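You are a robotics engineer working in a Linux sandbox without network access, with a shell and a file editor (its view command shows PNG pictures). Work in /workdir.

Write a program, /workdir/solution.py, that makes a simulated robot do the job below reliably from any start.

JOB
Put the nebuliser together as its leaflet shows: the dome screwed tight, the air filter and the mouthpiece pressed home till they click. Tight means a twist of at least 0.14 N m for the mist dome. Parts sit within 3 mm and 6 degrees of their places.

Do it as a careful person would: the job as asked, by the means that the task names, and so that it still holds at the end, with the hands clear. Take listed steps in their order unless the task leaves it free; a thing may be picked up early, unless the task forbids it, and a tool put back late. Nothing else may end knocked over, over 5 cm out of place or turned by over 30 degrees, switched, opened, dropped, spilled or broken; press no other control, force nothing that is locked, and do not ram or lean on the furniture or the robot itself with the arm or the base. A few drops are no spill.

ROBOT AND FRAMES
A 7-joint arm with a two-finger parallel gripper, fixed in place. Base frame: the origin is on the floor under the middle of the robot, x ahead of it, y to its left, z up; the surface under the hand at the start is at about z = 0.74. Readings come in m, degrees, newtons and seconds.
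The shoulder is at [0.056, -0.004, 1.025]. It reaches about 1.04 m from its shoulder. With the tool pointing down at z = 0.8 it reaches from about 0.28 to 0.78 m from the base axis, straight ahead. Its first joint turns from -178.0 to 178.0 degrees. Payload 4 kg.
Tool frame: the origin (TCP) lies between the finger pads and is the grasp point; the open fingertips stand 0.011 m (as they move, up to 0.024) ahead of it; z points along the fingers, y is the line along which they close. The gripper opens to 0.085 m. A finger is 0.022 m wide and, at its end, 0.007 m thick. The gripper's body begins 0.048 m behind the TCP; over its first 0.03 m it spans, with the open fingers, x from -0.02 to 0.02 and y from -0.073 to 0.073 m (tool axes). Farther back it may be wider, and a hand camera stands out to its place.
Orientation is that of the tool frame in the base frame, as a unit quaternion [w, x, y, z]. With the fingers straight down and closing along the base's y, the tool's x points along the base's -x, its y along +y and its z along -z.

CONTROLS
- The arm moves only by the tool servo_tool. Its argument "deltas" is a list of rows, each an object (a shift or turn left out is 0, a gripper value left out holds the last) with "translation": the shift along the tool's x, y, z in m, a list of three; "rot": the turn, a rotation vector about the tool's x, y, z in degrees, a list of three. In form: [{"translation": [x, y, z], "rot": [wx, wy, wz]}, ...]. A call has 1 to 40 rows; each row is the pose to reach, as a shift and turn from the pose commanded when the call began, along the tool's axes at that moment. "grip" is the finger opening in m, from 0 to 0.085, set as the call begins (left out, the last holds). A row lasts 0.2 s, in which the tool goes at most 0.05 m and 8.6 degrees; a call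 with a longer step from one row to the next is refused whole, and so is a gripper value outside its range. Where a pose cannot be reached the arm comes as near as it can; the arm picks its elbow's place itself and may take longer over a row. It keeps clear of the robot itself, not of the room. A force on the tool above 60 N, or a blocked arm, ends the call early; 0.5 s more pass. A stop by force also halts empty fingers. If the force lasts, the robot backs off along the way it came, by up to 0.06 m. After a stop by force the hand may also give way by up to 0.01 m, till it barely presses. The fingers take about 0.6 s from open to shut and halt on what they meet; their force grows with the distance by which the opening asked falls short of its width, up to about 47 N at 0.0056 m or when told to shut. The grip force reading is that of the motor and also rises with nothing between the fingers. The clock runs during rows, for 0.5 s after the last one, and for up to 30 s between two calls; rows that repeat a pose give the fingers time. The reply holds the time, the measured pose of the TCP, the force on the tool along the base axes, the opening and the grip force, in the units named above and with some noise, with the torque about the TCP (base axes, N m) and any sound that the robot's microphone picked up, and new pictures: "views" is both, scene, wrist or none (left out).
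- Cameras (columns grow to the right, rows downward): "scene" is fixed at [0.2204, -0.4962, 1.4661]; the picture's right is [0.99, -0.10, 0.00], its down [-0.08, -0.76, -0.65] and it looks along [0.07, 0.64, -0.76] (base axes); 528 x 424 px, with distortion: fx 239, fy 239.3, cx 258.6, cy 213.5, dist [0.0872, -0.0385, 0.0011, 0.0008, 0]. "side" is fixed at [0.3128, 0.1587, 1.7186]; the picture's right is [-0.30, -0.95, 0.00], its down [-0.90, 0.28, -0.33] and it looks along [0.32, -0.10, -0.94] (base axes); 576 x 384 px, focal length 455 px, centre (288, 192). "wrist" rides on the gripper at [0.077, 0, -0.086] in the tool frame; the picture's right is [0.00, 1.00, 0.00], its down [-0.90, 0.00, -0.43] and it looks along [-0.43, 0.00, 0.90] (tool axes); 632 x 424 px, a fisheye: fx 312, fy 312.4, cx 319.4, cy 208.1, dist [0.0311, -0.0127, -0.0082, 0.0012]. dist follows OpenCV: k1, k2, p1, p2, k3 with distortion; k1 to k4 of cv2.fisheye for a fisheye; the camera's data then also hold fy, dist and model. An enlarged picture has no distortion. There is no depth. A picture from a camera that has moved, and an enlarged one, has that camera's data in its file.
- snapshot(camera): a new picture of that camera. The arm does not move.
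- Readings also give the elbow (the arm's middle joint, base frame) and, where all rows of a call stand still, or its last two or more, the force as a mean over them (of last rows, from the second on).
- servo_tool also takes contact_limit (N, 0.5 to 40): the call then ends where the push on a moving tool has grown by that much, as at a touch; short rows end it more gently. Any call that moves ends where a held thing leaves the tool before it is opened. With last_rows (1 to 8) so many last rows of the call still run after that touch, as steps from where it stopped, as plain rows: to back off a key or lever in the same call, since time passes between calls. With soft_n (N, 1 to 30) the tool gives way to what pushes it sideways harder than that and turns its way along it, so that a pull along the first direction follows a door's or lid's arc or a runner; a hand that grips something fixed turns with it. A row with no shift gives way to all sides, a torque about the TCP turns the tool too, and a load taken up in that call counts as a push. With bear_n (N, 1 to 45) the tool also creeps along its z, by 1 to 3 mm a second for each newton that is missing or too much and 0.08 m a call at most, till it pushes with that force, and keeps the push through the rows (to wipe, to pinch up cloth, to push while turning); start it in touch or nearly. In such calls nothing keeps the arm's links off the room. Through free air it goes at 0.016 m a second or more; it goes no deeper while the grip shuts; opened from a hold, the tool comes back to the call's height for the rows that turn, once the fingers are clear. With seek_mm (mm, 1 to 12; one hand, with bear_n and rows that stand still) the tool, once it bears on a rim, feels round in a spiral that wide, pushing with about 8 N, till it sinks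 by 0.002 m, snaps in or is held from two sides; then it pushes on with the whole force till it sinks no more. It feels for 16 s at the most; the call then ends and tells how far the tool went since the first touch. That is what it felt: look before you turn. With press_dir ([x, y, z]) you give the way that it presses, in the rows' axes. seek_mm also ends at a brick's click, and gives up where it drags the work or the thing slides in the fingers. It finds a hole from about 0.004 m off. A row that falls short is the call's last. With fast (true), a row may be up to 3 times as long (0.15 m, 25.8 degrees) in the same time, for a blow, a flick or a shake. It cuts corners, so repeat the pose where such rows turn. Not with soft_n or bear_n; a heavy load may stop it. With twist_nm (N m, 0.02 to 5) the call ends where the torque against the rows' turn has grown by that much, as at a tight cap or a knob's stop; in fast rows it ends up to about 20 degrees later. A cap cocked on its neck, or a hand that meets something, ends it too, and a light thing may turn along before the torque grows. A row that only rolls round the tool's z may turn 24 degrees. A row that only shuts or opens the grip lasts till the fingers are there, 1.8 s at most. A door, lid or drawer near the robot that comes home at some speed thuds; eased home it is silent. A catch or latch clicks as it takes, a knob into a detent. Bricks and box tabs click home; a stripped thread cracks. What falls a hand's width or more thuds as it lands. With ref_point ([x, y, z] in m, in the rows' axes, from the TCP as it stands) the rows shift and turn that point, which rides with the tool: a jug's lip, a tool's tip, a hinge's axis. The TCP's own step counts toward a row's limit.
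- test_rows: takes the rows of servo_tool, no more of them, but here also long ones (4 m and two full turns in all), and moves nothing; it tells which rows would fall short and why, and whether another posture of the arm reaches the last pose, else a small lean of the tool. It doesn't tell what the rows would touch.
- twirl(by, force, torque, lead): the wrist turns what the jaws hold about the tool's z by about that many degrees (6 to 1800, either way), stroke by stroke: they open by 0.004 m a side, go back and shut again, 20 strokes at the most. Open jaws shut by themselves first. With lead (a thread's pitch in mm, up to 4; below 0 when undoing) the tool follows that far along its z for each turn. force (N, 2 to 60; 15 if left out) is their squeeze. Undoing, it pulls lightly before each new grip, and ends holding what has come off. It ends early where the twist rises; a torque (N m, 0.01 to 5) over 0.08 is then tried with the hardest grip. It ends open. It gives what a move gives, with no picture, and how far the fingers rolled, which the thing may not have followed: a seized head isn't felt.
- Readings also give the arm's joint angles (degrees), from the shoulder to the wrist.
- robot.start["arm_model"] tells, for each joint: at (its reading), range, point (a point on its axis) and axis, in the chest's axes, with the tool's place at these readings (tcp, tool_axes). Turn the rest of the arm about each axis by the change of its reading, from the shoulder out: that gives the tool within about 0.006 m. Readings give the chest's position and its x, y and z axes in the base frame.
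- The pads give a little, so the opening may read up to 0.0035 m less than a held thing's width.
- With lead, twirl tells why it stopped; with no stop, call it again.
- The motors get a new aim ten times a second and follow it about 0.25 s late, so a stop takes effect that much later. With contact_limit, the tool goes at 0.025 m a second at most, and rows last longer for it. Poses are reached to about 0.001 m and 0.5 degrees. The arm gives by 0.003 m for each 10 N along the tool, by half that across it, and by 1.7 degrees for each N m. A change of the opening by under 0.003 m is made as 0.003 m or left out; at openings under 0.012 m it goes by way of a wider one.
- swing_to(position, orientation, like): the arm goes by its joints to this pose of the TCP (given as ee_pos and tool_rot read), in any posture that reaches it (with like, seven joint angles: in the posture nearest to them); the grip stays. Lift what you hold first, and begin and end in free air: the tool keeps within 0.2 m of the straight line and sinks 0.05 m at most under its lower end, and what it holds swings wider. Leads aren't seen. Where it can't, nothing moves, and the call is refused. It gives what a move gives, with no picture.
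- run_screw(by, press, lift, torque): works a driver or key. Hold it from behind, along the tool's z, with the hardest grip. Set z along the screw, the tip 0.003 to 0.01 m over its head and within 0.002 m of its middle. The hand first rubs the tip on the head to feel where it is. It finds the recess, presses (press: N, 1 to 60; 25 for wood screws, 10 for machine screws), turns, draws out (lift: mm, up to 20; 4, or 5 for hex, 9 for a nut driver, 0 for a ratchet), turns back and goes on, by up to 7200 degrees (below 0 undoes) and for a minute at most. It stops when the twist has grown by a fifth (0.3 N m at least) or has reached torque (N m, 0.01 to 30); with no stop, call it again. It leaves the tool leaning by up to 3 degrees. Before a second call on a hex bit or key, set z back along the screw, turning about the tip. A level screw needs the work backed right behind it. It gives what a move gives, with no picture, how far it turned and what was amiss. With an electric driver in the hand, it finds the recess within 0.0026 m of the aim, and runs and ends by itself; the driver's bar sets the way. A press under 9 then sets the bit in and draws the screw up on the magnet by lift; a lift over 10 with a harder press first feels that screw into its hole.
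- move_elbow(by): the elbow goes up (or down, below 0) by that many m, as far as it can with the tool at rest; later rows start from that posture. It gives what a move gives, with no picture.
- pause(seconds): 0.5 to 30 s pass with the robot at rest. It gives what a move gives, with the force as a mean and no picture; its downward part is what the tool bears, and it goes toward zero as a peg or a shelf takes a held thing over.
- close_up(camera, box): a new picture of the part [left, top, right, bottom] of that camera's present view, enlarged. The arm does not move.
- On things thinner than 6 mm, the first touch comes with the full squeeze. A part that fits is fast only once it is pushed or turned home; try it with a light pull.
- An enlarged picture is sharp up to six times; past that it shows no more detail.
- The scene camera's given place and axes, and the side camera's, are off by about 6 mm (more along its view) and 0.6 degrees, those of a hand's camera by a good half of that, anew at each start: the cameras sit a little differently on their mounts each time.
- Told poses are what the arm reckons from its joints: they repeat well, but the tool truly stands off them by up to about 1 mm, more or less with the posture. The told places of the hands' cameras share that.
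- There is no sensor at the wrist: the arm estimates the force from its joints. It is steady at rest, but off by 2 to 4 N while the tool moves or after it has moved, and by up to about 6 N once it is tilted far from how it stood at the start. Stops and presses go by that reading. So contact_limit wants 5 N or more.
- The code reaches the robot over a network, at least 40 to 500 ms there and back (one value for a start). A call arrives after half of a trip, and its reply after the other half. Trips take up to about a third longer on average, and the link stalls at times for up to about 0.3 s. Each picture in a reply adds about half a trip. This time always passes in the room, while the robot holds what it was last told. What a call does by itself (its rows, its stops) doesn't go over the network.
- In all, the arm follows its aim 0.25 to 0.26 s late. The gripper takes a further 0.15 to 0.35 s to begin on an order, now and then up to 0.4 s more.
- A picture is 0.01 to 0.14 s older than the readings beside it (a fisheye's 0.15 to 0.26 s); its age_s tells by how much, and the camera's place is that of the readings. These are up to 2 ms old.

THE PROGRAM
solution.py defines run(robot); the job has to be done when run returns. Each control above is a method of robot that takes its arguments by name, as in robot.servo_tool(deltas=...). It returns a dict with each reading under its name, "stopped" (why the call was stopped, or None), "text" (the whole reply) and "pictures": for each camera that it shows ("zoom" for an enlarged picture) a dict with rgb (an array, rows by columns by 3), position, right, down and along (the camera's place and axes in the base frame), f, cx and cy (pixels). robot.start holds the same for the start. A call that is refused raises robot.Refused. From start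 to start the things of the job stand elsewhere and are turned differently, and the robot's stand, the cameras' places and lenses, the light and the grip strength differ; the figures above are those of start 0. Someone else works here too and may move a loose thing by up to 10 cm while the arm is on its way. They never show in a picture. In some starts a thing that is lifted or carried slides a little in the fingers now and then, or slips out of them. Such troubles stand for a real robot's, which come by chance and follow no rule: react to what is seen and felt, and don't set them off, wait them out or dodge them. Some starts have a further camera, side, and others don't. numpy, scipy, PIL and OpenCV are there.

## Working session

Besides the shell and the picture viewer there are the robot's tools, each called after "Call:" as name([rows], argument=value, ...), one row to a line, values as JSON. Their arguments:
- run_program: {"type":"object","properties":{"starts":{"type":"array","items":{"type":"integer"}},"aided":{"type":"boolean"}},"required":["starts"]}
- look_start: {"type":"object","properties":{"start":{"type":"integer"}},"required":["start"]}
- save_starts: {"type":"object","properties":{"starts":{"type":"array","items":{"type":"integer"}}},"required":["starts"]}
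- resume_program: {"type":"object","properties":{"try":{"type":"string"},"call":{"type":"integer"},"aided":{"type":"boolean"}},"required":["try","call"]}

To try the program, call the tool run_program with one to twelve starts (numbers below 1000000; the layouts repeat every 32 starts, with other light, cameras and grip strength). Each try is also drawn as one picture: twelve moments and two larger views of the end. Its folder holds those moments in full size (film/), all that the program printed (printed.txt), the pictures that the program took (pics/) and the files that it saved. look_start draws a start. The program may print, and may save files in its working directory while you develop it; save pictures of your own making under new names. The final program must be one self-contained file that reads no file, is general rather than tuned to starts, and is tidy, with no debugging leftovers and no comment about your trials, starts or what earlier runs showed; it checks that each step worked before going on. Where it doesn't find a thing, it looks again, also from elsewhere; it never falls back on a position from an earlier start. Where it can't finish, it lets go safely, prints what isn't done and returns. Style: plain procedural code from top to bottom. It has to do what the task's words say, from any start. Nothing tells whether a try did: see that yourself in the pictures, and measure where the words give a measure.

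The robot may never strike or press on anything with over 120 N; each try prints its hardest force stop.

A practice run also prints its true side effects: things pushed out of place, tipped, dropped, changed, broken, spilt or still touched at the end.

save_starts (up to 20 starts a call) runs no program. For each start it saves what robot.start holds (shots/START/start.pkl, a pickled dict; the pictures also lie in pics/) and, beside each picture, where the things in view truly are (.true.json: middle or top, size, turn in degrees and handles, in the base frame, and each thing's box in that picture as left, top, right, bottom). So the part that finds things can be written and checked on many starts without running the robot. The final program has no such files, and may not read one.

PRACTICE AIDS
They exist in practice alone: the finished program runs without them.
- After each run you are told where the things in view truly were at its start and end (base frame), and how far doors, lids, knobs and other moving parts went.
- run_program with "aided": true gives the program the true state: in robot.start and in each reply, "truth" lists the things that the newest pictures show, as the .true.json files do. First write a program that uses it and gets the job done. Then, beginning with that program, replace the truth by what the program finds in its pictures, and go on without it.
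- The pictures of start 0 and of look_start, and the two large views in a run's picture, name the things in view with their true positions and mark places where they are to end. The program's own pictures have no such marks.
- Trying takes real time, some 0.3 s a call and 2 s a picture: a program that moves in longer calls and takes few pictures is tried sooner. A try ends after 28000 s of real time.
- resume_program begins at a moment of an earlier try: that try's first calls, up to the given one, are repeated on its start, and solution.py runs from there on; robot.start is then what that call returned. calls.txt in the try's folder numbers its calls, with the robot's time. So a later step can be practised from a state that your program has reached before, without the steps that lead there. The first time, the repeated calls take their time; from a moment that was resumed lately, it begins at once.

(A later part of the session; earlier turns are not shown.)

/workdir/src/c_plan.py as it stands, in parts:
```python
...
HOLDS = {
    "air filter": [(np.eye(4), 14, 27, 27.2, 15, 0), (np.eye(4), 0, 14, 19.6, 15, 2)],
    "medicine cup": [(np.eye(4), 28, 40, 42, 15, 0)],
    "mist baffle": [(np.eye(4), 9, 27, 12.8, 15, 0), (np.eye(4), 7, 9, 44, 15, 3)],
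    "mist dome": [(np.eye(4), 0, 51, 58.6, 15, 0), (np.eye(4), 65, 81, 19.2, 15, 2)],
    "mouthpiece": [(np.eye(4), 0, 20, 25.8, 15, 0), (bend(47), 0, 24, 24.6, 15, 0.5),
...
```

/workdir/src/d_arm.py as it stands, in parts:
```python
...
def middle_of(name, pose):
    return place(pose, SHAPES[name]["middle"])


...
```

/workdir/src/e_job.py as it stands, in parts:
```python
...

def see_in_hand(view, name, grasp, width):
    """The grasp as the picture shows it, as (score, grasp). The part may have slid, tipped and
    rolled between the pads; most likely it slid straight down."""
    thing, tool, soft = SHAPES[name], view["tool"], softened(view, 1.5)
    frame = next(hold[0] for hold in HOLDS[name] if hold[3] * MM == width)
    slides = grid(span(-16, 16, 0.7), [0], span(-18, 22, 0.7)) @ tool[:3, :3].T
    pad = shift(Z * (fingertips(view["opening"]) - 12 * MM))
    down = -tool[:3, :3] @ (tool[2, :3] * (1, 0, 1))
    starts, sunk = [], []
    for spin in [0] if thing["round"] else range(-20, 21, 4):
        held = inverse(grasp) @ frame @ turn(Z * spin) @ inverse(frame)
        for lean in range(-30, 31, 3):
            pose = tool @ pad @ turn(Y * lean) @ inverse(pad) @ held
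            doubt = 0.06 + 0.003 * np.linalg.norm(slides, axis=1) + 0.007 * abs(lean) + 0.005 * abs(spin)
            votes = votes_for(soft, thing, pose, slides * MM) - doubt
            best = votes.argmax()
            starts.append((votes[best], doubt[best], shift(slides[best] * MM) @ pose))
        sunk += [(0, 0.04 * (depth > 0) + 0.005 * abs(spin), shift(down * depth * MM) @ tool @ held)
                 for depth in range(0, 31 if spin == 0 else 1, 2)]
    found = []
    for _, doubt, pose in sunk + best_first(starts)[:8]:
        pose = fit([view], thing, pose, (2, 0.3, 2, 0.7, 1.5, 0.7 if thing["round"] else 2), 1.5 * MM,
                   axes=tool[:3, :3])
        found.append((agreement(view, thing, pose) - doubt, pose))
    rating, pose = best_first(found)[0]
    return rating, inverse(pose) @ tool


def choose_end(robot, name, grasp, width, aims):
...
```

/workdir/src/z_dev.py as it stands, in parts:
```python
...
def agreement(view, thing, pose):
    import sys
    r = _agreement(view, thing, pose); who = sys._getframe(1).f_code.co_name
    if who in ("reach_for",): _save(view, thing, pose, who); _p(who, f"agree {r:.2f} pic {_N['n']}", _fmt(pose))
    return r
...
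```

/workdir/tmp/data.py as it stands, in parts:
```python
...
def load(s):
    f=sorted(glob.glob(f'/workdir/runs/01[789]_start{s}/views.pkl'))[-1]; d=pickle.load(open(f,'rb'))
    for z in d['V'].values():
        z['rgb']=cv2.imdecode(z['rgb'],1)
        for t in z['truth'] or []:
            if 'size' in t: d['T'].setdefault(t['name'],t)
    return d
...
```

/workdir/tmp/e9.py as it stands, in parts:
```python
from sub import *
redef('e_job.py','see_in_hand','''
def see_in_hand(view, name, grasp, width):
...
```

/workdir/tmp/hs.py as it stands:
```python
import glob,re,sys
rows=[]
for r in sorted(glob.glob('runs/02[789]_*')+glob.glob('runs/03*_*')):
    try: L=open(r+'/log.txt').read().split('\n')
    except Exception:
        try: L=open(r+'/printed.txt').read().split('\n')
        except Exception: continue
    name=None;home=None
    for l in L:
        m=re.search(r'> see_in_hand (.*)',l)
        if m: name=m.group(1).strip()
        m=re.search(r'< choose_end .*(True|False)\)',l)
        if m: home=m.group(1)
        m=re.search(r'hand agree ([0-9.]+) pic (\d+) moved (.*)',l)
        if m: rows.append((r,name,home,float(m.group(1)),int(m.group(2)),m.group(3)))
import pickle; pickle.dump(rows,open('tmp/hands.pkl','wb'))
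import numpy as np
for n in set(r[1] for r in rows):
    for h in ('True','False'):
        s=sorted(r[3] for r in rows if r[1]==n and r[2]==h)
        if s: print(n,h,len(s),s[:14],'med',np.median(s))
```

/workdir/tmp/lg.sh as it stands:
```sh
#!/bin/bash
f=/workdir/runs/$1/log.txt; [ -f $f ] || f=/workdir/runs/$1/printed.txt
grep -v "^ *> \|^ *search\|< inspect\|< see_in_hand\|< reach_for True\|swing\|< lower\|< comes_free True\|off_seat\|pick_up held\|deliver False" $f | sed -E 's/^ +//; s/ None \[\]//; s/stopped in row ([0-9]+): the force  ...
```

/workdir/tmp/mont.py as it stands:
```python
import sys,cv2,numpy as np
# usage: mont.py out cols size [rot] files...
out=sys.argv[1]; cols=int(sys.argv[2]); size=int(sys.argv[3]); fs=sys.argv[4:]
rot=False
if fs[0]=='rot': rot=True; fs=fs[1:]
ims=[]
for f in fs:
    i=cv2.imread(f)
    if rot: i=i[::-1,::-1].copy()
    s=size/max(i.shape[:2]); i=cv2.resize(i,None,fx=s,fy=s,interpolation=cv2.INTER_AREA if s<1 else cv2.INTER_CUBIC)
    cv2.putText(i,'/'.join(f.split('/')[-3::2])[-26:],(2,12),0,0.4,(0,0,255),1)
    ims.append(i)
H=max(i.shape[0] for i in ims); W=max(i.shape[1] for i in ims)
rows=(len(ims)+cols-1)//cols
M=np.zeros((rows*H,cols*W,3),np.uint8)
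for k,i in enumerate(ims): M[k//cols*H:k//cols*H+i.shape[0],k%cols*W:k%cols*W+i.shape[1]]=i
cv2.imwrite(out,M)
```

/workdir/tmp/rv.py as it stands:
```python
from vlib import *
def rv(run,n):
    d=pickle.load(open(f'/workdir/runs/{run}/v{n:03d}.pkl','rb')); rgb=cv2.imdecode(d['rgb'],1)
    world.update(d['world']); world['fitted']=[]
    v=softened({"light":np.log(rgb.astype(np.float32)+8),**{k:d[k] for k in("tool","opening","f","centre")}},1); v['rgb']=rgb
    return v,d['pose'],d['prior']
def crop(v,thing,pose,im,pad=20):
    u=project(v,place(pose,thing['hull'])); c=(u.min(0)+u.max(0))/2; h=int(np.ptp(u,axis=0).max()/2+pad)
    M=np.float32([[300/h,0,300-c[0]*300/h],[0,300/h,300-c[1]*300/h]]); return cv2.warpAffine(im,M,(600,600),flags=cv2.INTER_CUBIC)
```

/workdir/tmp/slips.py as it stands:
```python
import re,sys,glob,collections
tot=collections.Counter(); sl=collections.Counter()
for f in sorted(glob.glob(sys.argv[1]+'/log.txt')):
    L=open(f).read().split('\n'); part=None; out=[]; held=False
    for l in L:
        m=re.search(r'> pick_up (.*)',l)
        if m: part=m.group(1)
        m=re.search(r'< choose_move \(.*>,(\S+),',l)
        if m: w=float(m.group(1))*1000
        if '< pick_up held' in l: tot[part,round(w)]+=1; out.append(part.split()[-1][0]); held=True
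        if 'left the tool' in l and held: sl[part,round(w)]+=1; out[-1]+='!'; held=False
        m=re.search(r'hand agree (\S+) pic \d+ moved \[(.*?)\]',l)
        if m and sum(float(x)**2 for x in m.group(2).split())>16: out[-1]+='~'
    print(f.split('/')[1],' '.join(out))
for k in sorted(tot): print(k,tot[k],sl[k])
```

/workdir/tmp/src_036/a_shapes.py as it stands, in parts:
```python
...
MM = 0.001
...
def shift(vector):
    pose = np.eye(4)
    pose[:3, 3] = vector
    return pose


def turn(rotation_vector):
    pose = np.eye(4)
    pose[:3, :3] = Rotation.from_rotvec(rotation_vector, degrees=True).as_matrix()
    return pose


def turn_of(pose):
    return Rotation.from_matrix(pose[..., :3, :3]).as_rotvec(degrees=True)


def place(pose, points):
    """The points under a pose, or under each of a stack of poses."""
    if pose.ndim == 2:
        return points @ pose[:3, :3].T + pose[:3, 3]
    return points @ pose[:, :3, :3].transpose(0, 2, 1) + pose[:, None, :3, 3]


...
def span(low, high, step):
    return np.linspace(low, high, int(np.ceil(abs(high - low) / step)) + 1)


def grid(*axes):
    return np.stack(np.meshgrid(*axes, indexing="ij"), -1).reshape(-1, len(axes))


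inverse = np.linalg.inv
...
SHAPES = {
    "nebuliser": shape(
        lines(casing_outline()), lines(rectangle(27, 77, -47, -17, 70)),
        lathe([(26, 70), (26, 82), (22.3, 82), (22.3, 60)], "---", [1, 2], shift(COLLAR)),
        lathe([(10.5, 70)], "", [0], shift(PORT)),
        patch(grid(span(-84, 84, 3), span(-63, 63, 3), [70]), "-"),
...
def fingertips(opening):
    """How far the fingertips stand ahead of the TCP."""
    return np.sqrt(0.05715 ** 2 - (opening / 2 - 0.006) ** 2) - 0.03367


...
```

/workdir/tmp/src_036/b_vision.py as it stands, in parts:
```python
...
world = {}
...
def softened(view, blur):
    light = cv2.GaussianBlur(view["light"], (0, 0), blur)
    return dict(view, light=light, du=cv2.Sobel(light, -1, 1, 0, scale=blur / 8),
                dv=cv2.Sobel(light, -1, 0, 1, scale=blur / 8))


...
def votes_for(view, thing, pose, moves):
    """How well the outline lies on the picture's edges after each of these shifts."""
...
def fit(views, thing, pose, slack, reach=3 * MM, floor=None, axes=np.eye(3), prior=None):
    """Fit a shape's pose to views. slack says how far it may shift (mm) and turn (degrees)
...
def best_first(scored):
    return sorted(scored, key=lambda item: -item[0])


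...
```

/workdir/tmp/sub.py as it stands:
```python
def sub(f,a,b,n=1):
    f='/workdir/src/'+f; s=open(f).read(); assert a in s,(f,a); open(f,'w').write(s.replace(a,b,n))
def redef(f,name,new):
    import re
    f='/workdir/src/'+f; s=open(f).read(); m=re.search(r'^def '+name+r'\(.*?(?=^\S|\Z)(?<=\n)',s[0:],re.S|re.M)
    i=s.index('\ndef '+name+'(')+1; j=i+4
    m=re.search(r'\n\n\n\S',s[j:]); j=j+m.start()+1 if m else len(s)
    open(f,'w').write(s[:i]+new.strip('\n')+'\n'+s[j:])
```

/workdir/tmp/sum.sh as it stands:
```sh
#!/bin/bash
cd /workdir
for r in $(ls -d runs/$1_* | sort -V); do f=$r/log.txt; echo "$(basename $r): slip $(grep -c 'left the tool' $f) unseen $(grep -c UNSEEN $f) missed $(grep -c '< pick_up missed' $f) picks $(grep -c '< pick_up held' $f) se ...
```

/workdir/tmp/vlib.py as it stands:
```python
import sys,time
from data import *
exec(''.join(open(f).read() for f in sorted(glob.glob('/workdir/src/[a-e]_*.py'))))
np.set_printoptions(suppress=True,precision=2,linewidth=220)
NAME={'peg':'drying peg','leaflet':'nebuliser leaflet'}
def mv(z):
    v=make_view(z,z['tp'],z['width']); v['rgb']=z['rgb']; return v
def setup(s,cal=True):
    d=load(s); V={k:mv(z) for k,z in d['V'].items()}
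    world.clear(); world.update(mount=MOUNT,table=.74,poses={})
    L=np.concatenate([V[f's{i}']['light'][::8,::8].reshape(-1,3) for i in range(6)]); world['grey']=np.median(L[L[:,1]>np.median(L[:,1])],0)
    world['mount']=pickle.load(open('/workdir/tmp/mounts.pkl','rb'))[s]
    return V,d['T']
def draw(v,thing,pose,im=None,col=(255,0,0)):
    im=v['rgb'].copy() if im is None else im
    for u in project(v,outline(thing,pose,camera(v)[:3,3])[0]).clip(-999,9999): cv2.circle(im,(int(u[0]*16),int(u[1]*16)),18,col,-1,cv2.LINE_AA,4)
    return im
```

```bash
cd /workdir; bash tmp/sum.sh 038; for s in 48 49 51 52 53 55 56 57; do echo "== $s"; sed -n '/FORCED/,$p' runs/038_start$s/log.txt | grep '< off_seat\|snap\|FORCED\|feel_for\|set_in' | sed -E 's/ q \[[^]]*\]//; s/^ +//' | tr '\n' ';' | cut -c1-700; echo; done; python tmp/slips.py 'runs/038*'
```

```text
038_start48: slip 0 unseen 0 missed 0 picks 7 seek 0 nopress 0 noplan 0 noend 0 screw 1 OOR 0 limit 0 tw 0.59, 0.6
038_start49: slip 0 unseen 0 missed 0 picks 8 seek 0 nopress 0 noplan 0 noend 0 screw 1 OOR 0 limit 0 tw 0.51, 0.78
038_start51: slip 0 unseen 0 missed 0 picks 8 seek 0 nopress 0 noplan 0 noend 0 screw 1 OOR 0 limit 0 tw 0.54, 0.51
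038_start52: slip 0 unseen 0 missed 0 picks 9 seek 0 nopress 0 noplan 0 noend 0 screw 1 OOR 0 limit 0 tw 0.73, 0.69
038_start53: slip 0 unseen 0 missed 0 picks 8 seek 1 nopress 0 noplan 0 noend 0 screw 1 OOR 0 limit 0 tw 0.76, 0.68
038_start55: slip 1 unseen 2 missed 0 picks 9 seek 0 nopress 0 noplan 0 noend 0 screw 1 OOR 0 limit 0 tw 0.81, 0.87
038_start56: slip 0 unseen 0 missed 0 picks 7 seek 0 nopress 0 noplan 0 noend 0 screw 1 OOR 0 limit 0 tw 0.45, 0.69
038_start57: slip 0 unseen 0 missed 0 picks 8 seek 0 nopress 0 noplan 0 noend 0 screw 1 OOR 0 limit 0 tw 0.57, 0.82
== 48
FORCED TWIST 1;> set_in mouthpiece;< set_in True 0s;< off_seat (0.0018,0.0066,10.5523) 0s;< off_seat (0.0020,0.0070,10.5540) 0s;! 420 servo_tool [0.6612, -0.0035, 0.9238] F [-0.4, 1.4, 11.8] w 0.0228 None ['heard: snap'];< off_seat (0.0002,0.0008,0.4205) 0s;

== 49
FORCED TWIST 1;> set_in mouthpiece;< set_in True 0s;< off_seat (0.0014,0.0056,11.1935) 0s;< off_seat (0.0024,0.0061,11.1408) 0s;! 437 servo_tool [0.5482, -0.1389, 0.9207] F [-2.3, 3.3, 13.6] w 0.0229 None ['heard: snap'];< off_seat (0.0004,0.0005,0.7117) 0s;

== 51
FORCED TWIST -1;> set_in mouthpiece;< set_in True 0s;< off_seat (0.0024,0.0069,11.2871) 0s;< off_seat (0.0035,0.0063,11.2110) 0s;! 453 servo_tool [0.6389, -0.0267, 0.9226] F [0.8, 1.8, 18.9] w 0.0227 None ['heard: snap'];< off_seat (0.0004,0.0002,0.6305) 0s;

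== 52
FORCED TWIST 1;> set_in mouthpiece;< set_in True 0s;< off_seat (0.0022,0.0079,10.3953) 0s;< off_seat (0.0021,0.0078,10.5633) 0s;! 481 servo_tool [0.7368, 0.0714, 0.9227] F [-0.9, -1.4, 16.8] w 0.0226 None ['heard: snap'];< off_seat (0.0005,0.0013,0.9587) 0s;

== 53
FORCED TWIST -1;> set_in mouthpiece;< set_in True 0s;< off_seat (0.0015,0.0068,11.6774) 0s;< off_seat (0.0005,0.0063,11.6217) 0s;! 449 servo_tool [0.6014, -0.1386, 0.9219] F [-1.3, 1.8, 25.5] w 0.0227 None ['heard: snap'];< off_seat (0.0003,0.0009,0.3503) 0s;

== 55
FORCED TWIST -1;> set_in mouthpiece;< set_in True 0s;< off_seat (0.0012,0.0073,10.3129) 0s;< off_seat (0.0008,0.0070,10.3530) 0s;! 617 servo_tool [0.6229, 0.024, 0.9226] F [0.9, -0.8, 13.3] w 0.0229 None ['heard: snap'];< off_seat (0.0008,0.0011,1.2266) 0s;

== 56
FORCED TWIST 1;> set_in mouthpiece;< set_in True 0s;< off_seat (0.0013,0.0069,11.0722) 0s;< off_seat (0.0009,0.0065,11.2554) 0s;! 414 servo_tool [0.6908, -0.031, 0.9217] F [0.0, 0.7, 19.4] w 0.0228 None ['heard: snap'];< off_seat (0.0003,0.0010,0.7448) 0s;

== 57
FORCED TWIST 1;> set_in mouthpiece;< set_in True 0s;< off_seat (0.0015,0.0071,12.2995) 0s;< off_seat (0.0017,0.0067,11.9602) 0s;! 441 servo_tool [0.5683, -0.1188, 0.922] F [-2.6, 2.1, 20.9] w 0.0226 None ['heard: snap'];< off_seat (0.0002,0.0007,0.6464) 0s;

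038_start48 f c~ b d d m m
038_start49 f c b d d d m m
038_start51 f c b d d m m m
038_start52 f c b d d m m m m
038_start53 f c b d d m m m
038_start55 f~ c b d~ d d m~! m m
038_start56 f c b d d m m
038_start57 f c b d d d m m
('air filter', 27) 8 0
('medicine cup', 42) 8 0
('mist baffle', 13) 8 0
('mist dome', 19) 1 0
('mist dome', 59) 18 0
('mouthpiece', 25) 5 1
('mouthpiece', 26) 15 0
('mouthpiece', 69) 1 0
```

```bash
cd /workdir; bash tmp/lg.sh 038_start55 | cut -c1-140 | grep -v "plan_ahead\|deliver None" | sed -n 1,150p
```

```text
< get_ready None
seen mist dome 0.72 pic 2 <[ 626.2 -280.1  769.6] z[-0.44,0.9,0] x[0,0,1.0]>
< find_all None
seen nebuliser 0.86 pic 4 <[583.9  31.  740. ] z[0,0,1.0] x[-1.0,0.05,0]>
seen air filter 0.87 pic 6 <[512.2 138.1 740. ] z[0,0,1.0] x[1.0,0,0]>
< choose_move (<[ 0.   0.  40.2] z[0,0,-1.0] x[0.26,0.97,0]>,0.0272,0.0080)
reach_for agree 0.88 pic 7 <[512.1 137.4 740. ] z[0,0,1.0] x[1.0,0,0]>
< choose_end (<[524.5   8.2 796. ] z[0,0,1.0] x[-0.05,-1.0,0]>,0.0080,True)
hand agree 0.73 pic 8 moved [ 0.5 -0.1  6.4] [-0.1  0.8  0. ]
< choose_end (<[524.5   8.2 796. ] z[0,0,1.0] x[-0.05,-1.0,0]>,0.0080,True)
hand agree 0.74 pic 9 moved [ 0.2 -0.  -0.2] [ 0.   0.7 -0. ]
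! 76 [0.5242,0.0079,0.844] F [-1.3,-0.1,0.5] w 0.026 TOUCH5
! 79 pause [0.5244,0.0082,0.8441] F [-2.3,-1.0,-0.3] w 0.026
! 84 [0.5235,0.0079,0.8426] F [-7.3,-0.1,25.8] w 0.026 None ['heard: snap']
< press None
< set_in True
seen air filter 0.84 pic 11 <[524.2   7.7 796.8] z[-0.01,0,1.0] x[-1.0,0.05,-0.01]>
< fit_part True
seen medicine cup 0.94 pic 13 <[633.2 177.6 740.2] z[0,0,1.0] x[1.0,0,0]>
< choose_move (<[ 0.   0.  52.2] z[0,0,-1.0] x[1.0,0,0]>,0.0420,0.0080)
reach_for agree 0.95 pic 14 <[632.8 177.4 740. ] z[0,0,1.0] x[1.0,0,0]>
< choose_end (<[623.5  23.6 796. ] z[0,0,1.0] x[1.0,-0.05,0]>,0.0080,True)
hand agree 0.75 pic 15 moved [-2.2 -0.1  2.7] [ 0.  -0.6  0. ]
! 122 [0.624,0.0235,0.8484] F [0.1,0.2,-0.1] w 0.0396 TOUCH9
< set_in True
seen medicine cup 0.94 pic 17 <[624.5  24.1 796.1] z[-0.01,-0.01,1.0] x[-1.0,0.05,-0.01]>
< fit_part True
seen mist baffle 0.94 pic 19 <[692.3 332.6 740.1] z[0,0,1.0] x[1.0,0,0]>
< choose_move (<[-2.5 -1.5 36.6] z[0.22,0.13,-0.97] x[0.84,0.48,0.26]>,0.0128,0.0080)
reach_for agree 0.96 pic 20 <[692.3 332.4 740.1] z[0,0,1.0] x[1.0,0,0]>
< choose_end (<[623.2  23.9 829. ] z[0,0,1.0] x[0.95,-0.31,0]>,0.0080,True)
hand agree 0.79 pic 21 moved [-0.4 -0.1  0.8] [-0.1 -0.7 -0. ]
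! 160 [0.6205,0.0232,0.8655] F [0.2,0.2,0.7] w 0.0128 TOUCH6
< set_in True
seen mist baffle 0.90 pic 23 <[624.1  23.8 829.7] z[-0.01,0,1.0] x[-1.0,0.05,-0.01]>
< fit_part True
seen mist dome 0.71 pic 25 <[ 626.3 -280.   769.6] z[-0.44,0.9,-0.01] x[0,0.01,1.0]>
< choose_move (<[ 0.5 -0.  33.2] z[-0.82,0,-0.57] x[-0.57,0,0.82]>,0.0586,0.0080)
reach_for agree 0.68 pic 26 <[ 625.7 -280.4  769.8] z[-0.44,0.9,-0.01] x[0,0.01,1.0]>
< choose_end (<[660. 190. 740.] z[0,0,1.0] x[-0.71,0.71,0]>,0.0080,False)
! 212 move_elbow [0.6438,0.0486,0.9374] F [0.1,2.9,0.1] w 0.0581
! 214 move_elbow [0.6602,0.1901,0.8066] F [1.3,2.7,-0.1] w 0.0581
hand agree 0.45 pic 27 moved [ -0.3  -0.2 -14. ] [-0.1 -0.2 -0.2]
< choose_end (<[660. 190. 740.] z[0,0,1.0] x[-0.71,0.71,0]>,0.0080,False)
hand agree 0.45 pic 28 moved [ 0.2 -0.1  0. ] [-0.1  0.1 -0.2]
! 221 [0.6682,0.1821,0.7913] F [0.1,1.8,0.5] w 0.0581 TOUCH5
! 222 [0.6687,0.1817,0.7913] F [0.7,2.6,0.2] w 0.0581 TOUCH3
< choose_end (<[670. 280. 740.] z[0,0,1.0] x[0,-1.0,0]>,0.0080,False)
! 228 move_elbow [0.669,0.2574,0.8051] F [-0.3,-1.3,0] w 0.0581
! 230 move_elbow [0.6705,0.2911,0.8004] F [0.2,-2.5,0.3] w 0.0581
hand agree 0.46 pic 29 moved [ 0.4 -0.1 -0.1] [-0.1  0.3 -0.2]
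! 233 [0.67,0.2906,0.7919] F [-0.4,-2.0,2.1] w 0.0581 TOUCH4
! 234 [0.6699,0.291,0.792] F [0.2,-1.4,0.9] w 0.0581 TOUCH3
< choose_end (<[580. 240. 740.] z[0,0,1.0] x[0.5,-0.87,0]>,0.0080,False)
hand agree 0.46 pic 30 moved [-0.2  0.   0. ] [-0.2 -0.3 -0.2]
! 241 [0.5741,0.25,0.7918] F [-1.1,-1.4,1.5] w 0.0581 TOUCH4
! 242 [0.5751,0.2501,0.7919] F [-1.7,-2.7,0.5] w 0.0581 TOUCH2
< choose_end (<[530. 320. 740.] z[0,0,1.0] x[0.5,-0.87,0]>,0.0080,False)
hand agree 0.43 pic 31 moved [-0.1 -0.  -0. ] [-0.1 -0.2 -0.1]
! 249 [0.524,0.3297,0.7917] F [-1.6,-1.9,0.8] w 0.0581 TOUCH5
! 250 [0.5248,0.3302,0.7915] F [-1.9,-2.4,0.5] w 0.0581 TOUCH2
< choose_end (<[600. 310. 740.] z[0,0,1.0] x[0.26,-0.97,0]>,0.0080,False)
hand agree 0.44 pic 32 moved [-1.2  0.2  0.6] [-0.1 -0.5 -0.2]
! 257 [0.5974,0.3209,0.7915] F [0.4,-2.0,1.9] w 0.0581 TOUCH4
! 258 [0.5971,0.3204,0.7915] F [-0.7,-2.4,2.1] w 0.0581 TOUCH3
< choose_end (<[700. 150. 740.] z[0,0,1.0] x[-0.5,0.87,0]>,0.0080,False)
! 265 move_elbow [0.706,0.14,0.8521] F [0.1,2.0,-0.1] w 0.0581
hand agree 0.52 pic 33 moved [ 0.3  0.2 -0.1] [0.  0.3 0. ]
! 268 [0.7064,0.1395,0.7912] F [0.1,3.1,0.4] w 0.0581 TOUCH15
! 269 [0.7065,0.1395,0.7914] F [0.5,2.5,0.1] w 0.0581 TOUCH3
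< choose_end (<[590. 170. 740.] z[0,0,1.0] x[-0.71,0.71,0]>,0.0080,False)
hand agree 0.45 pic 34 moved [-0.3  0.1  0.3] [-0.   0.3 -0.1]
! 276 [0.5987,0.1625,0.7913] F [0.6,2.7,1.0] w 0.0581 TOUCH12
! 277 [0.5985,0.1627,0.7913] F [0.5,2.4,1.3] w 0.0581 TOUCH3
! 280 [0.5984,0.1628,0.7912] F [0.7,3.6,1.2] w 0.0581 TOUCH9
! 281 [0.5982,0.1628,0.7912] F [0.5,3.2,1.1] w 0.0581 TOUCH2
< search_askew (0.2494,<[614.9 125.5 766.3] z[-0.46,0.85,0.25] x[0.11,-0.22,0.97]>)
UNSEEN mist dome 0.05 pic 35 <[589.8 170.2 764.6] z[0,0,1.0] x[-0.7,0.71,0]>
< search_askew (0.6550,<[726.3 214.4 769.1] z[0.29,-0.96,-0.01] x[0,-0.01,1.0]>)
seen mist dome 0.66 pic 37 <[726.2 214.4 769.3] z[0.29,-0.96,-0.01] x[0,-0.01,1.0]>
< find_all None
< search_askew (0.6757,<[726.2 214.3 769.4] z[0.3,-0.96,0] x[0,0,1.0]>)
seen mist dome 0.67 pic 39 <[726.2 214.3 769.4] z[0.3,-0.96,0] x[0,0,1.0]>
< choose_move (<[10.7  2.9 30.7] z[-0.88,-0.23,-0.42] x[-0.41,-0.11,0.91]>,0.0586,0.0040)
reach_for agree 0.73 pic 40 <[726.5 214.1 769.7] z[0.29,-0.96,-0.01] x[0,0,1.0]>
< choose_end (<[640. 160. 740.] z[0,0,1.0] x[-0.5,0.87,0]>,0.0080,False)
! 344 move_elbow [0.6322,0.1671,0.8055] F [1.3,3.6,-0.8] w 0.0581
hand agree 0.47 pic 41 moved [1.1 0.2 0.6] [ 0.3 -0.3  0.6]
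! 348 [0.6321,0.1692,0.7705] F [2.4,3.2,0.8] w 0.0581 TOUCH4
seen mist dome 0.90 pic 43 <[641.3 160.5 740.4] z[0,0,1.0] x[1.0,0,0]>
< choose_move (<[ 0.   0.  39.2] z[0,0,-1.0] x[0.71,0.71,0]>,0.0586,0.0080)
reach_for agree 0.84 pic 44 <[640.7 160.2 740.2] z[0,0,1.0] x[1.0,0,0]>
< choose_end (<[623.8  23.9 811.2] z[0,0,1.0] x[0.21,-0.98,0]>,0.0080,True)
hand agree 0.75 pic 45 moved [ 0.1  0.2 -1.2] [ 0.6 -0.1  0. ]
! 382 [0.623,0.0235,0.8561] F [0.3,1.3,-0.3] w 0.0576 TOUCH9
! 383 [0.623,0.0235,0.8561] F [0.9,1.5,0.4] w 0.0576 TOUCH5
< set_in True
seen mist dome 0.78 pic 47 <[623.8  23.6 817.5] z[0,0,1.0] x[0.2,-0.98,0]>
reach_for agree 0.72 pic 48 <[623.   23.6 817.5] z[0,0,1.0] x[-1.0,0.05,0]>
! 404 twirl [0.6233,0.0233,0.8545] F [-0.3,-0.8,-0.4] w 0.0715 the twist at the wrist rose to the torque asked for []
seen nebuliser 0.98 pic 50 <[583.8  30.9 740. ] z[0,0,1.0] x[-1.0,0.07,0]>
< screw_dome True
twists [0.02,0.03,0.03,0.04,0.29,0.26,0.25,0.26,0.31,0.32,0.41,0.81,0.87]
seen mist dome 0.77 pic 52 <[623.5  23.2 810.8] z[0,0,1.0] x[1.0,0,0]>
< fit_part True
seen mouthpiece 0.85 pic 54 <[ 648.4 -131.7  754.6] z[0.45,-0.89,-0.06] x[-0.07,0.03,-1.0]>
< choose_move (<[-15.4 -19.8  52.5] z[0.64,0.56,-0.52] x[-0.77,0.47,-0.44]>,0.0246,0.0080)
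reach_for agree 0.92 pic 55 <[ 647.8 -132.4  755.7] z[0.45,-0.89,-0.08] x[-0.09,0.05,-0.99]>
< choose_end (<[ 614.5 -267.7  740. ] z[0,0,1.0] x[-0.87,-0.5,0]>,0.0080,False)
hand agree 0.62 pic 56 moved [-8.5 -0.1  5.5] [-0.1 -0.8  0.9]
< choose_end (<[ 614.5 -267.7  740. ] z[0,0,1.0] x[-0.87,-0.5,0]>,0.0080,False)
hand agree 0.67 pic 57 moved [ 2.1  0.5 -1.7] [ 2.2 -0.   5. ]
< choose_end (<[ 614.5 -267.7  740. ] z[0,0,1.0] x[-0.87,-0.5,0]>,0.0080,False)
hand agree 0.66 pic 58 moved [ 0.1  0.1 -0.2] [-0.1 -0.  -0.4]
! 490 [0.6239,-0.2384,0.7992] F [-1.6,1.7,-0.4] w 0.0165 stopped in row 11: the held thing left the tool; the commanded pose is []
< search_askew (0.3733,<[ 544.7 -326.2  734.3] z[0.05,0.53,0.84] x[-0.09,0.85,-0.53]>)
UNSEEN mouthpiece 0.25 pic 60 <[ 609.7 -250.8  740. ] z[0,0,1.0] x[1.0,0,0]>
< find_all None
seen mouthpiece 0.83 pic 62 <[ 546.4 -315.8  754. ] z[-0.16,0.99,-0.06] x[0,0.06,1.0]>
< choose_move (<[17.6 -0.  22.6] z[-0.91,0,-0.42] x[-0.42,0,0.91]>,0.0258,0.0080)
reach_for agree 0.89 pic 63 <[ 545.8 -315.4  755.3] z[-0.15,0.99,-0.07] x[0.03,0.07,1.0]>
< choose_end (<[ 647.7 -154.5  740. ] z[0,0,1.0] x[-0.5,-0.87,0]>,0.0080,False)
hand agree 0.86 pic 64 moved [ 0.2 -0.5  0. ] [-0.1 -0.3 -1.5]
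! 544 [0.6393,-0.1701,0.7631] F [0.9,0.1,3.5] w 0.0255 TOUCH4
seen mouthpiece 0.85 pic 66 <[ 647.7 -152.7  740. ] z[0,0,1.0] x[-0.48,-0.88,0]>
< choose_move (<[ 0.   0.  28.3] z[0,0,-1.0] x[0,1.0,0]>,0.0258,0.0080)
reach_for agree 0.91 pic 67 <[ 647.3 -152.6  740.1] z[0,0,1.0] x[-0.48,-0.88,0]>
< choose_end (<[623.8  23.8 876.1] z[0,0,1.0] x[-1.0,0.06,0]>,0.0040,True)
hand agree 0.69 pic 68 moved [ 0.3 -1.5 -0.8] [ 0.7  0.6 12.8]
< choose_end (<[623.8  23.8 876.1] z[0,0,1.0] x[-1.0,0.06,0]>,0.0040,True)
hand agree 0.71 pic 69 moved [-0.1  0.   0.1] [0.4 0.2 0.3]
FORCED TWIST -1
! 579 [0.6238,0.0215,0.9203] F [-0.4,0,0.9] w 0.0253 TOUCH11
! 580 [0.6232,0.0226,0.9178] F [1.3,2.2,-0.1] w 0.0253 TOUCH6
! 581 [0.6233,0.0225,0.9174] F [0.6,3.6,-0.2] w 0.0253 TOUCH5
! 582 pause [0.6234,0.0226,0.9175] F [0.9,3.6,-0.4] w 0.0253
< press None
< set_in True
< search_askew (0.7199,<[622.3  22.8 883.3] z[0.02,-0.01,1.0] x[-0.97,0.24,0.02]>)
seen mouthpiece 0.72 pic 71 <[622.3  22.8 883.3] z[0.02,-0.01,1.0] x[-0.97,0.24,0.02]>
< choose_move (<[-0.  -1.7 45.8] z[0,0.09,-1.0] x[0,-1.0,-0.09]>,0.0230,0.0080)
reach_for agree 0.91 pic 72 <[622.   23.2 882.9] z[0.01,-0.02,1.0] x[-0.97,0.24,0.02]>
! 612 pause [0.6223,0.0243,0.9289] F [-0.2,1.2,2.1] w 0.0231
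! 617 [0.6229,0.024,0.9226] F [0.9,-0.8,13.3] w 0.0229 None ['heard: snap']
< press None
< press_mouthpiece None
seen mouthpiece 0.76 pic 74 <[622.5  22.6 877.2] z[0.02,0.01,1.0] x[-1.0,0.07,0.02]>
< fit_part True
```

```bash
cd /workdir; python tmp/mont.py tmp/m.png 3 600 runs/038_start55/d02[6789]*.jpg runs/038_start55/d033*.jpg runs/038_start55/d041*.jpg
```

```text
(no output)
```

View /workdir/tmp/m.png

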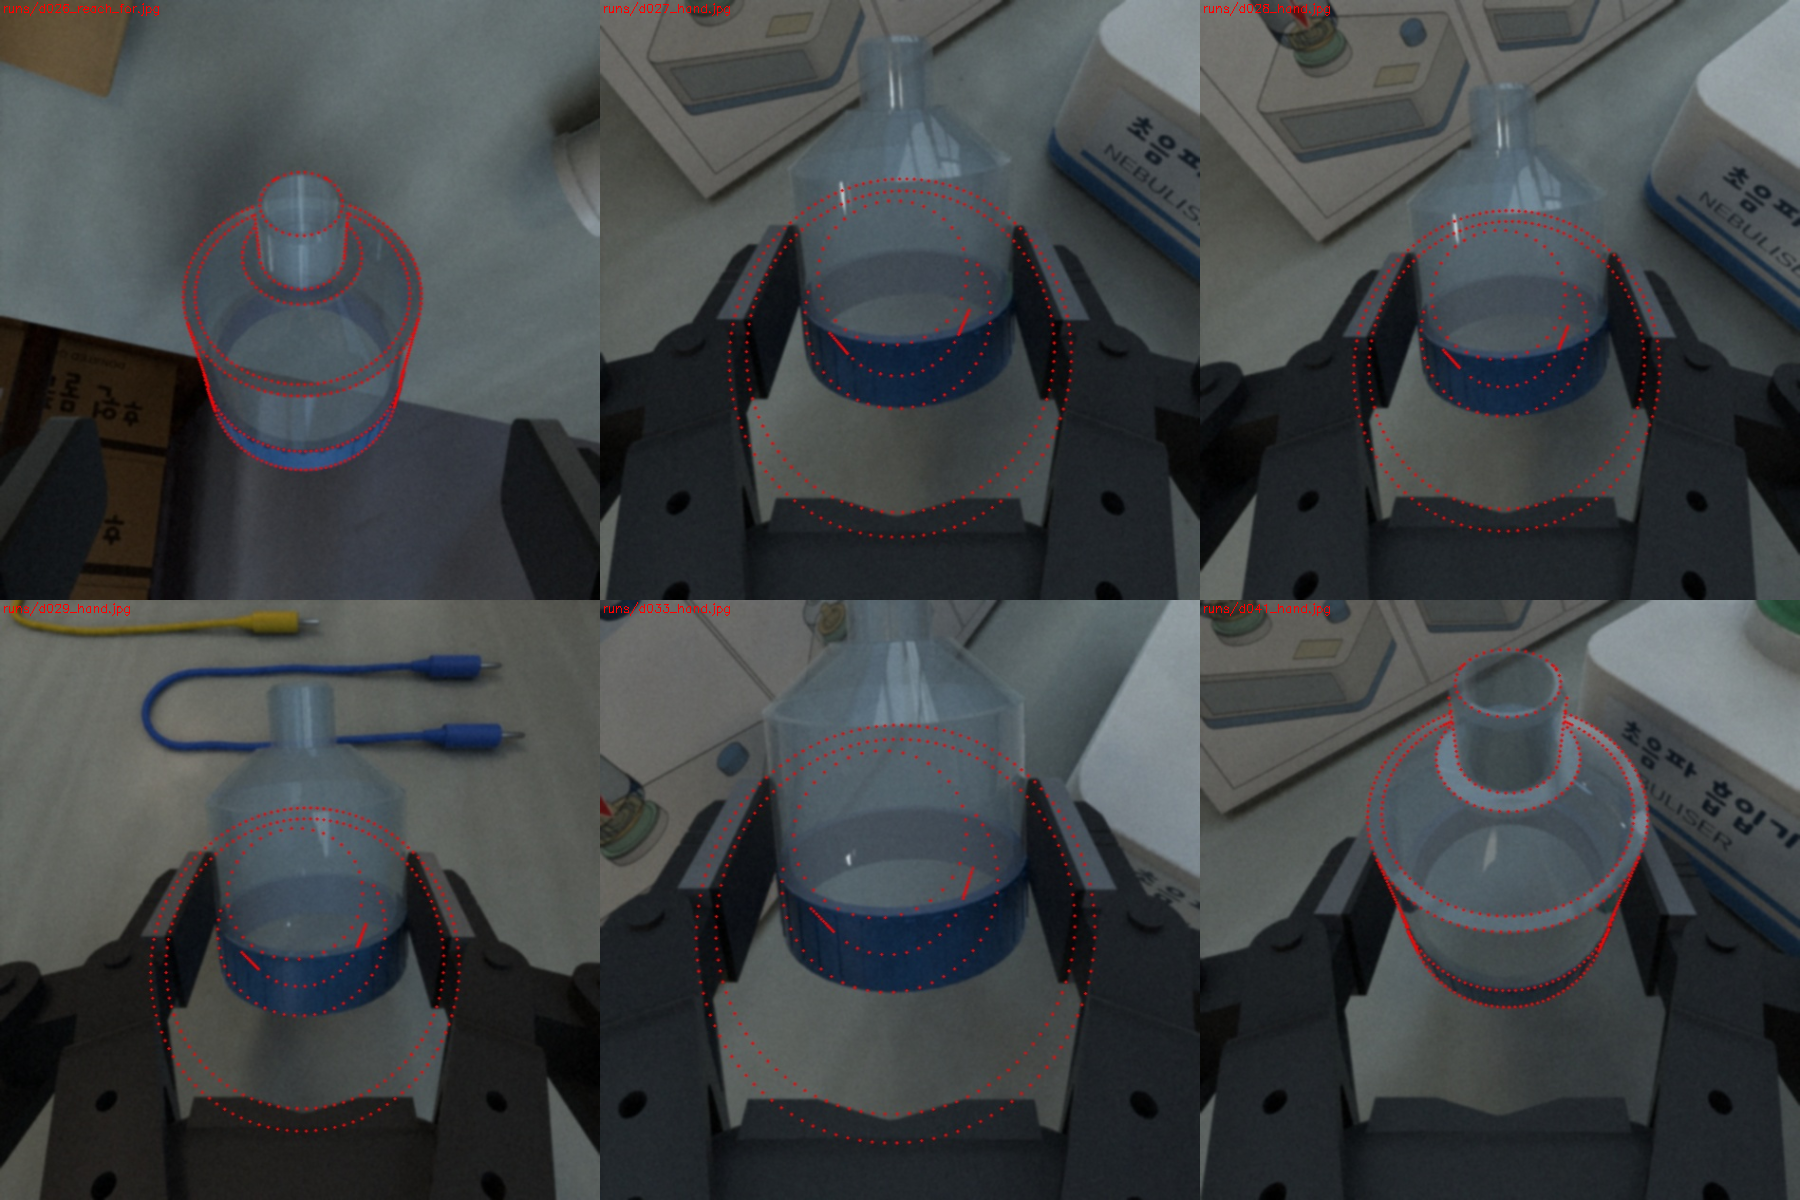

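```bash
cd /workdir/tmp; python - <<'E'
from sub import *
redef('e_job.py','see_in_hand','''
def see_in_hand(view, name, grasp, width):
    """The grasp as the picture shows it, as (score, grasp). The part may have slid, tipped and
    rolled between the pads; most likely it slid straight down."""
    thing, tool, soft = SHAPES[name], view["tool"], softened(view, 1.5)
    frame = next(hold[0] for hold in HOLDS[name] if hold[3] * MM == width)
    slides = grid(span(-20, 20, 0.7), [0], span(-14, 26, 0.7)) @ tool[:3, :3].T
    pad = shift(Z * (fingertips(view["opening"]) - 12 * MM))
    down = -tool[:3, :3] @ (tool[2, :3] * (1, 0, 1))
    tipped = []
    sunk = [(0, 0.04, shift(down * depth * MM) @ tool @ inverse(grasp)) for depth in range(2, 31, 2)]
    for spin in [0] if thing["round"] else range(-20, 21, 4):
        rolled = inverse(grasp) @ frame @ turn(Z * spin) @ inverse(frame)
        sunk.append((0, 0.005 * abs(spin), tool @ rolled))
        for lean in range(-12, 13, 3) if spin else range(-90, 91, 3):
            pose = tool @ pad @ turn(Y * lean) @ inverse(pad) @ rolled
            doubt = 0.06 + 0.15 * np.tanh((np.linalg.norm(slides, axis=1) + 2 * abs(lean) + 2 * abs(spin)) / 45)
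            votes = votes_for(soft, thing, pose, slides * MM) - doubt
            best = votes.argmax()
            tipped.append((votes[best], doubt[best], shift(slides[best] * MM) @ pose))
    found = []
    for _, doubt, pose in sunk + best_first(tipped)[:10]:
        pose = fit([view], thing, pose, (2, 0.3, 2, 0.7, 1.5, 0.7 if thing["round"] else 2), 1.5 * MM,
                   axes=tool[:3, :3])
        found.append((agreement(view, thing, pose) - doubt, pose))
    rating, pose = best_first(found)[0]
    return rating, inverse(pose) @ tool
''')
E
cd /workdir; python tmp/hs.py > /dev/null; cd tmp; cat > t30.py <<'E'
from rv import *
import os
cv2.setNumThreads(1)
rows=[r for r in pickle.load(open('hands.pkl','rb')) if os.path.exists(f'/workdir/{r[0]}/v{r[4]:03d}.pkl')]
part=int(sys.argv[1])
if len(sys.argv)>2: rows=[r for r in rows if eval(sys.argv[2])]
for r in rows[part::2]:
    v,pose,prior=rv(r[0][5:],r[4]); name=r[1]
    if prior is None: continue
    world['poses'].pop(name,None)
    best=None
    for h in HOLDS[name]:
        rel=inverse(prior)@h[0]
        e=abs(rel[1,2])*50+abs(rel[1,3])/MM+abs(v['opening']/MM-h[3])*.5
        if h[3]<30:
            mid=place(rel,Z*10*MM); e+=np.linalg.norm(mid-Z*5*MM)/MM*.1
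        if best is None or e<best[0]: best=(e,h)
    t=time.process_time()
    s,g=see_in_hand(v,name,prior,best[1][3]*MM)
    th=SHAPES[name]; new=v['tool']@inverse(g)
    a=agreement(v,th,new); d=inverse(new)@pose
    big=np.linalg.norm(turn_of(d))>1.5 or np.linalg.norm(middle_of(name,new)-middle_of(name,pose))>1*MM
    print(r[0][5:],r[4],name.split()[-1],r[2],f'w{best[1][3]:.1f} old {r[3]:.2f} new {a:.2f} s {s:.2f}','vs prior',(place(inverse(g),th['middle'])-place(inverse(prior),th['middle']))*1000,turn_of(inverse(g)@prior),'DIFF' if big else '',f'{time.process_time()-t:.0f}s',flush=True)
    if big: cv2.imwrite(f'h_{r[0][5:]}_{r[4]}.png',crop(v,th,new,draw(v,th,new))[...,::-1])
E
rm -f h_*.png; export OMP_NUM_THREADS=1; (timeout 570 python t30.py 0 "r[3]<0.6" > o0.txt 2>&1 &  timeout 570 python t30.py 1 "r[3]<0.6" > o1.txt 2>&1; wait); cat o0.txt o1.txt | sort -V
```

```text
027_start13 12 cup True w42.0 old 0.02 new 0.03 s 0.03 vs prior [ 1.93 -0.03 -1.85] [-0.01 -0.3  -0.  ] DIFF 5s
027_start13 13 cup False w42.0 old 0.01 new 0.03 s 0.03 vs prior [ 2.18 -0.02  0.92] [-0.03 -0.38 -0.  ] DIFF 4s
027_start15 34 dome True w58.6 old 0.58 new 0.58 s 0.58 vs prior [-0.25 -0.11 -1.57] [-0.15  0.39 -0.03]  7s
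027_start15 49 mouthpiece True w25.8 old 0.44 new 0.67 s 0.63 vs prior [-3.84 -0.01 22.64] [ 0.09 -0.75  0.65] DIFF 7s
027_start15 52 mouthpiece False w24.6 old 0.58 new 0.70 s 0.66 vs prior [-4.07  0.23  7.77] [0.47 0.55 0.56] DIFF 6s
027_start16 47 mouthpiece False w25.8 old 0.19 new 0.73 s 0.52 vs prior [-25.23   0.11   6.59] [  0.47 -41.61   1.39] DIFF 7s
027_start19 46 mouthpiece False w66.9 old 0.51 new 0.62 s 0.60 vs prior [-1.16  1.08  2.09] [ 1.1  -0.08 -0.86]  5s
028_start22 87 mouthpiece True w25.8 old 0.59 new 0.82 s 0.80 vs prior [ 0.16 -0.99  0.24] [-1.12 -0.53 -6.99] DIFF 6s
028_start24 58 mouthpiece True w25.8 old 0.35 new 0.48 s 0.44 vs prior [-0.06 -1.55  0.09] [ 0.67 -0.54  6.59] DIFF 5s
028_start27 46 mouthpiece False w25.8 old 0.34 new 0.34 s 0.34 vs prior [ 0.15 -0.14  1.01] [-0.05 -0.1  -1.11]  7s
028_start29 42 dome True w58.6 old 0.59 new 0.59 s 0.59 vs prior [ 1.41 -0.06 -1.32] [-0.02  0.15 -0.  ]  6s
028_start29 61 mouthpiece True w25.8 old 0.59 new 0.59 s 0.59 vs prior [ 0.19 -0.05 -0.97] [ 0.04  0.7  -0.24]  7s
028_start30 16 cup True w42.0 old 0.02 new 0.02 s 0.02 vs prior [ 0.66 -0.14  0.08] [-0.18 -0.06 -0.  ]  4s
028_start30 17 cup False w42.0 old 0.01 new 0.02 s 0.02 vs prior [ 2.96 -0.    0.34] [ 0.02 -0.56  0.  ] DIFF 4s
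034_start22 54 mouthpiece True w25.8 old 0.55 new 0.93 s 0.76 vs prior [-8.89 -1.54 12.67] [ 0.33  3.75 -8.86] DIFF 5s
034_start22 55 mouthpiece True w25.8 old 0.55 new 0.91 s 0.75 vs prior [-8.88 -1.43 12.65] [ 0.34  3.59 -8.72] DIFF 5s
034_start22 56 mouthpiece True w25.8 old 0.53 new 0.93 s 0.76 vs prior [-8.67 -1.1  12.71] [-0.15  3.63 -9.25] DIFF 5s
034_start22 67 mouthpiece True w25.8 old 0.37 new 0.88 s 0.84 vs prior [ 0.72 -1.59 -1.64] [ -0.71  -0.78 -11.89] DIFF 6s
034_start22 68 mouthpiece False w25.8 old 0.47 new 0.89 s 0.85 vs prior [ 0.68 -1.58 -1.6 ] [ -0.72  -0.74 -11.64] DIFF 6s
034_start22 72 mouthpiece True w25.8 old 0.31 new 0.87 s 0.83 vs prior [-0.09 -1.41 -1.07] [ -0.78  -0.85 -10.62] DIFF 5s
034_start22 73 mouthpiece False w25.8 old 0.43 new 0.89 s 0.85 vs prior [-0.32 -1.75 -0.82] [-0.19 -0.86 -9.76] DIFF 6s
034_start22 93 mouthpiece True w25.8 old 0.32 new 0.85 s 0.79 vs prior [ 0.79  1.66 -1.65] [ 0.41 -0.69 13.22] DIFF 5s
034_start22 94 mouthpiece False w25.8 old 0.45 new 0.88 s 0.84 vs prior [ 0.57  1.9  -1.46] [ 0.46 -0.61 11.35] DIFF 5s
036_start40 12 cup True w42.0 old 0.51 new 0.51 s 0.51 vs prior [-0.41  0.02  0.  ] [ 0.19  0.33 -0.  ]  4s
036_start41 26 dome False w58.6 old 0.40 new 0.52 s 0.42 vs prior [-0.57  0.02 -1.02] [0.08 5.94 0.14] DIFF 5s
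036_start43 53 mouthpiece True w25.8 old 0.39 new 0.93 s 0.89 vs prior [ 0.31 -1.54 -0.82] [-0.11 -0.99 -8.68] DIFF 5s
036_start43 54 mouthpiece False w25.8 old 0.51 new 0.89 s 0.87 vs prior [ 0.28 -1.45 -0.81] [-0.67 -0.96 -7.65] DIFF 6s
036_start43 55 mouthpiece False w25.8 old 0.57 new 0.92 s 0.78 vs prior [-6.95 -1.45  9.03] [ 0.52  2.56 -7.59] DIFF 5s
036_start43 56 mouthpiece False w25.8 old 0.52 new 0.90 s 0.76 vs prior [-6.89 -1.28  8.5 ] [ 0.77  2.6  -6.62] DIFF 6s
036_start43 57 mouthpiece False w25.8 old 0.56 new 0.95 s 0.80 vs prior [-6.18 -1.02  9.5 ] [ 0.31  2.64 -8.5 ] DIFF 5s
036_start43 59 mouthpiece False w25.8 old 0.56 new 0.94 s 0.79 vs prior [-6.84 -1.31  9.86] [ 0.56  2.45 -7.81] DIFF 5s
036_start43 60 mouthpiece False w25.8 old 0.54 new 0.97 s 0.80 vs prior [-9.8  -1.38  7.29] [ 1.23 -6.84 -7.65] DIFF 5s
037_start45 48 mouthpiece False w25.8 old 0.34 new 0.34 s 0.32 vs prior [-0.13 -0.01  1.7 ] [3.86 0.13 0.14]  7s
038_start48 30 dome True w58.6 old 0.56 new 0.56 s 0.56 vs prior [ 0.27 -0.05 -0.26] [ 0.07 -0.08  0.01]  5s
038_start52 47 mouthpiece False w25.8 old 0.54 new 0.54 s 0.54 vs prior [-0.01 -0.21 -1.03] [-0.23  0.68 -0.02]  7s
038_start55 27 dome False w58.6 old 0.45 new 0.46 s 0.36 vs prior [ -0.67  -0.08 -13.8 ] [-0.03 -0.33 -0.05]  5s
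038_start55 28 dome False w58.6 old 0.45 new 0.45 s 0.45 vs prior [ 0.17 -0.07  0.02] [-0.1   0.1  -0.15]  5s
038_start55 29 dome False w58.6 old 0.46 new 0.46 s 0.46 vs prior [ 0.44 -0.07 -0.15] [-0.14  0.35 -0.21]  7s
038_start55 30 dome False w58.6 old 0.46 new 0.67 s 0.46 vs prior [ 7.6  -0.54 41.8 ] [ -0.29 -48.7   -1.46] DIFF 5s
038_start55 31 dome False w58.6 old 0.43 new 0.67 s 0.46 vs prior [ 7.74 -0.61 41.84] [ -0.26 -48.74  -1.33] DIFF 5s
038_start55 32 dome False w58.6 old 0.44 new 0.65 s 0.44 vs prior [ 7.88 -0.58 41.79] [ -0.21 -48.17  -1.12] DIFF 6s
038_start55 33 dome False w58.6 old 0.52 new 0.52 s 0.52 vs prior [ 0.31  0.19 -0.05] [0.02 0.35 0.03]  6s
038_start55 34 dome False w58.6 old 0.45 new 0.45 s 0.45 vs prior [-0.27  0.07  0.31] [-0.03  0.3  -0.05]  5s
038_start55 41 dome False w58.6 old 0.47 new 0.47 s 0.47 vs prior [1.07 0.17 0.6 ] [ 0.26 -0.32  0.57]  5s
```

```bash
cd /workdir/tmp; cat > t35.py <<'E'
from rv import *
name='mist dome'; th=SHAPES[name]
v,pose,prior=rv('038_start55',30); world['poses'].pop(name,None)
s,g=see_in_hand(v,name,prior,58.6*MM)
v,pose,prior=rv('038_start55',27); world['poses'].pop(name,None)
p=fit([v],th,v['tool']@inverse(g),(2,.3,2,.7,1.5,.7),1.5*MM,axes=v['tool'][:3,:3]); print(agreement(v,th,p))
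pad=shift(Z*(fingertips(v['opening'])-12*MM)); tool=v['tool']
q=tool@pad@turn(Y*-48)@inverse(pad)@inverse(prior); print((inverse(tool)@p-inverse(tool)@q)[:3,3]*1000, turn_of(inverse(q)@p))
print(votes_for(softened(v,1.5),th,p,np.zeros((1,3))),votes_for(softened(v,1.5),th,pose,np.zeros((1,3))))
cv2.imwrite('m.png',np.hstack([draw(v,th,p),draw(v,th,q)])[...,::-1])
E
python t35.py
```

```text
0.6386302135560885
[ 2.31  0.85 18.88] [ 2.68 -0.31 -0.  ]
[0.59] [0.28]
```

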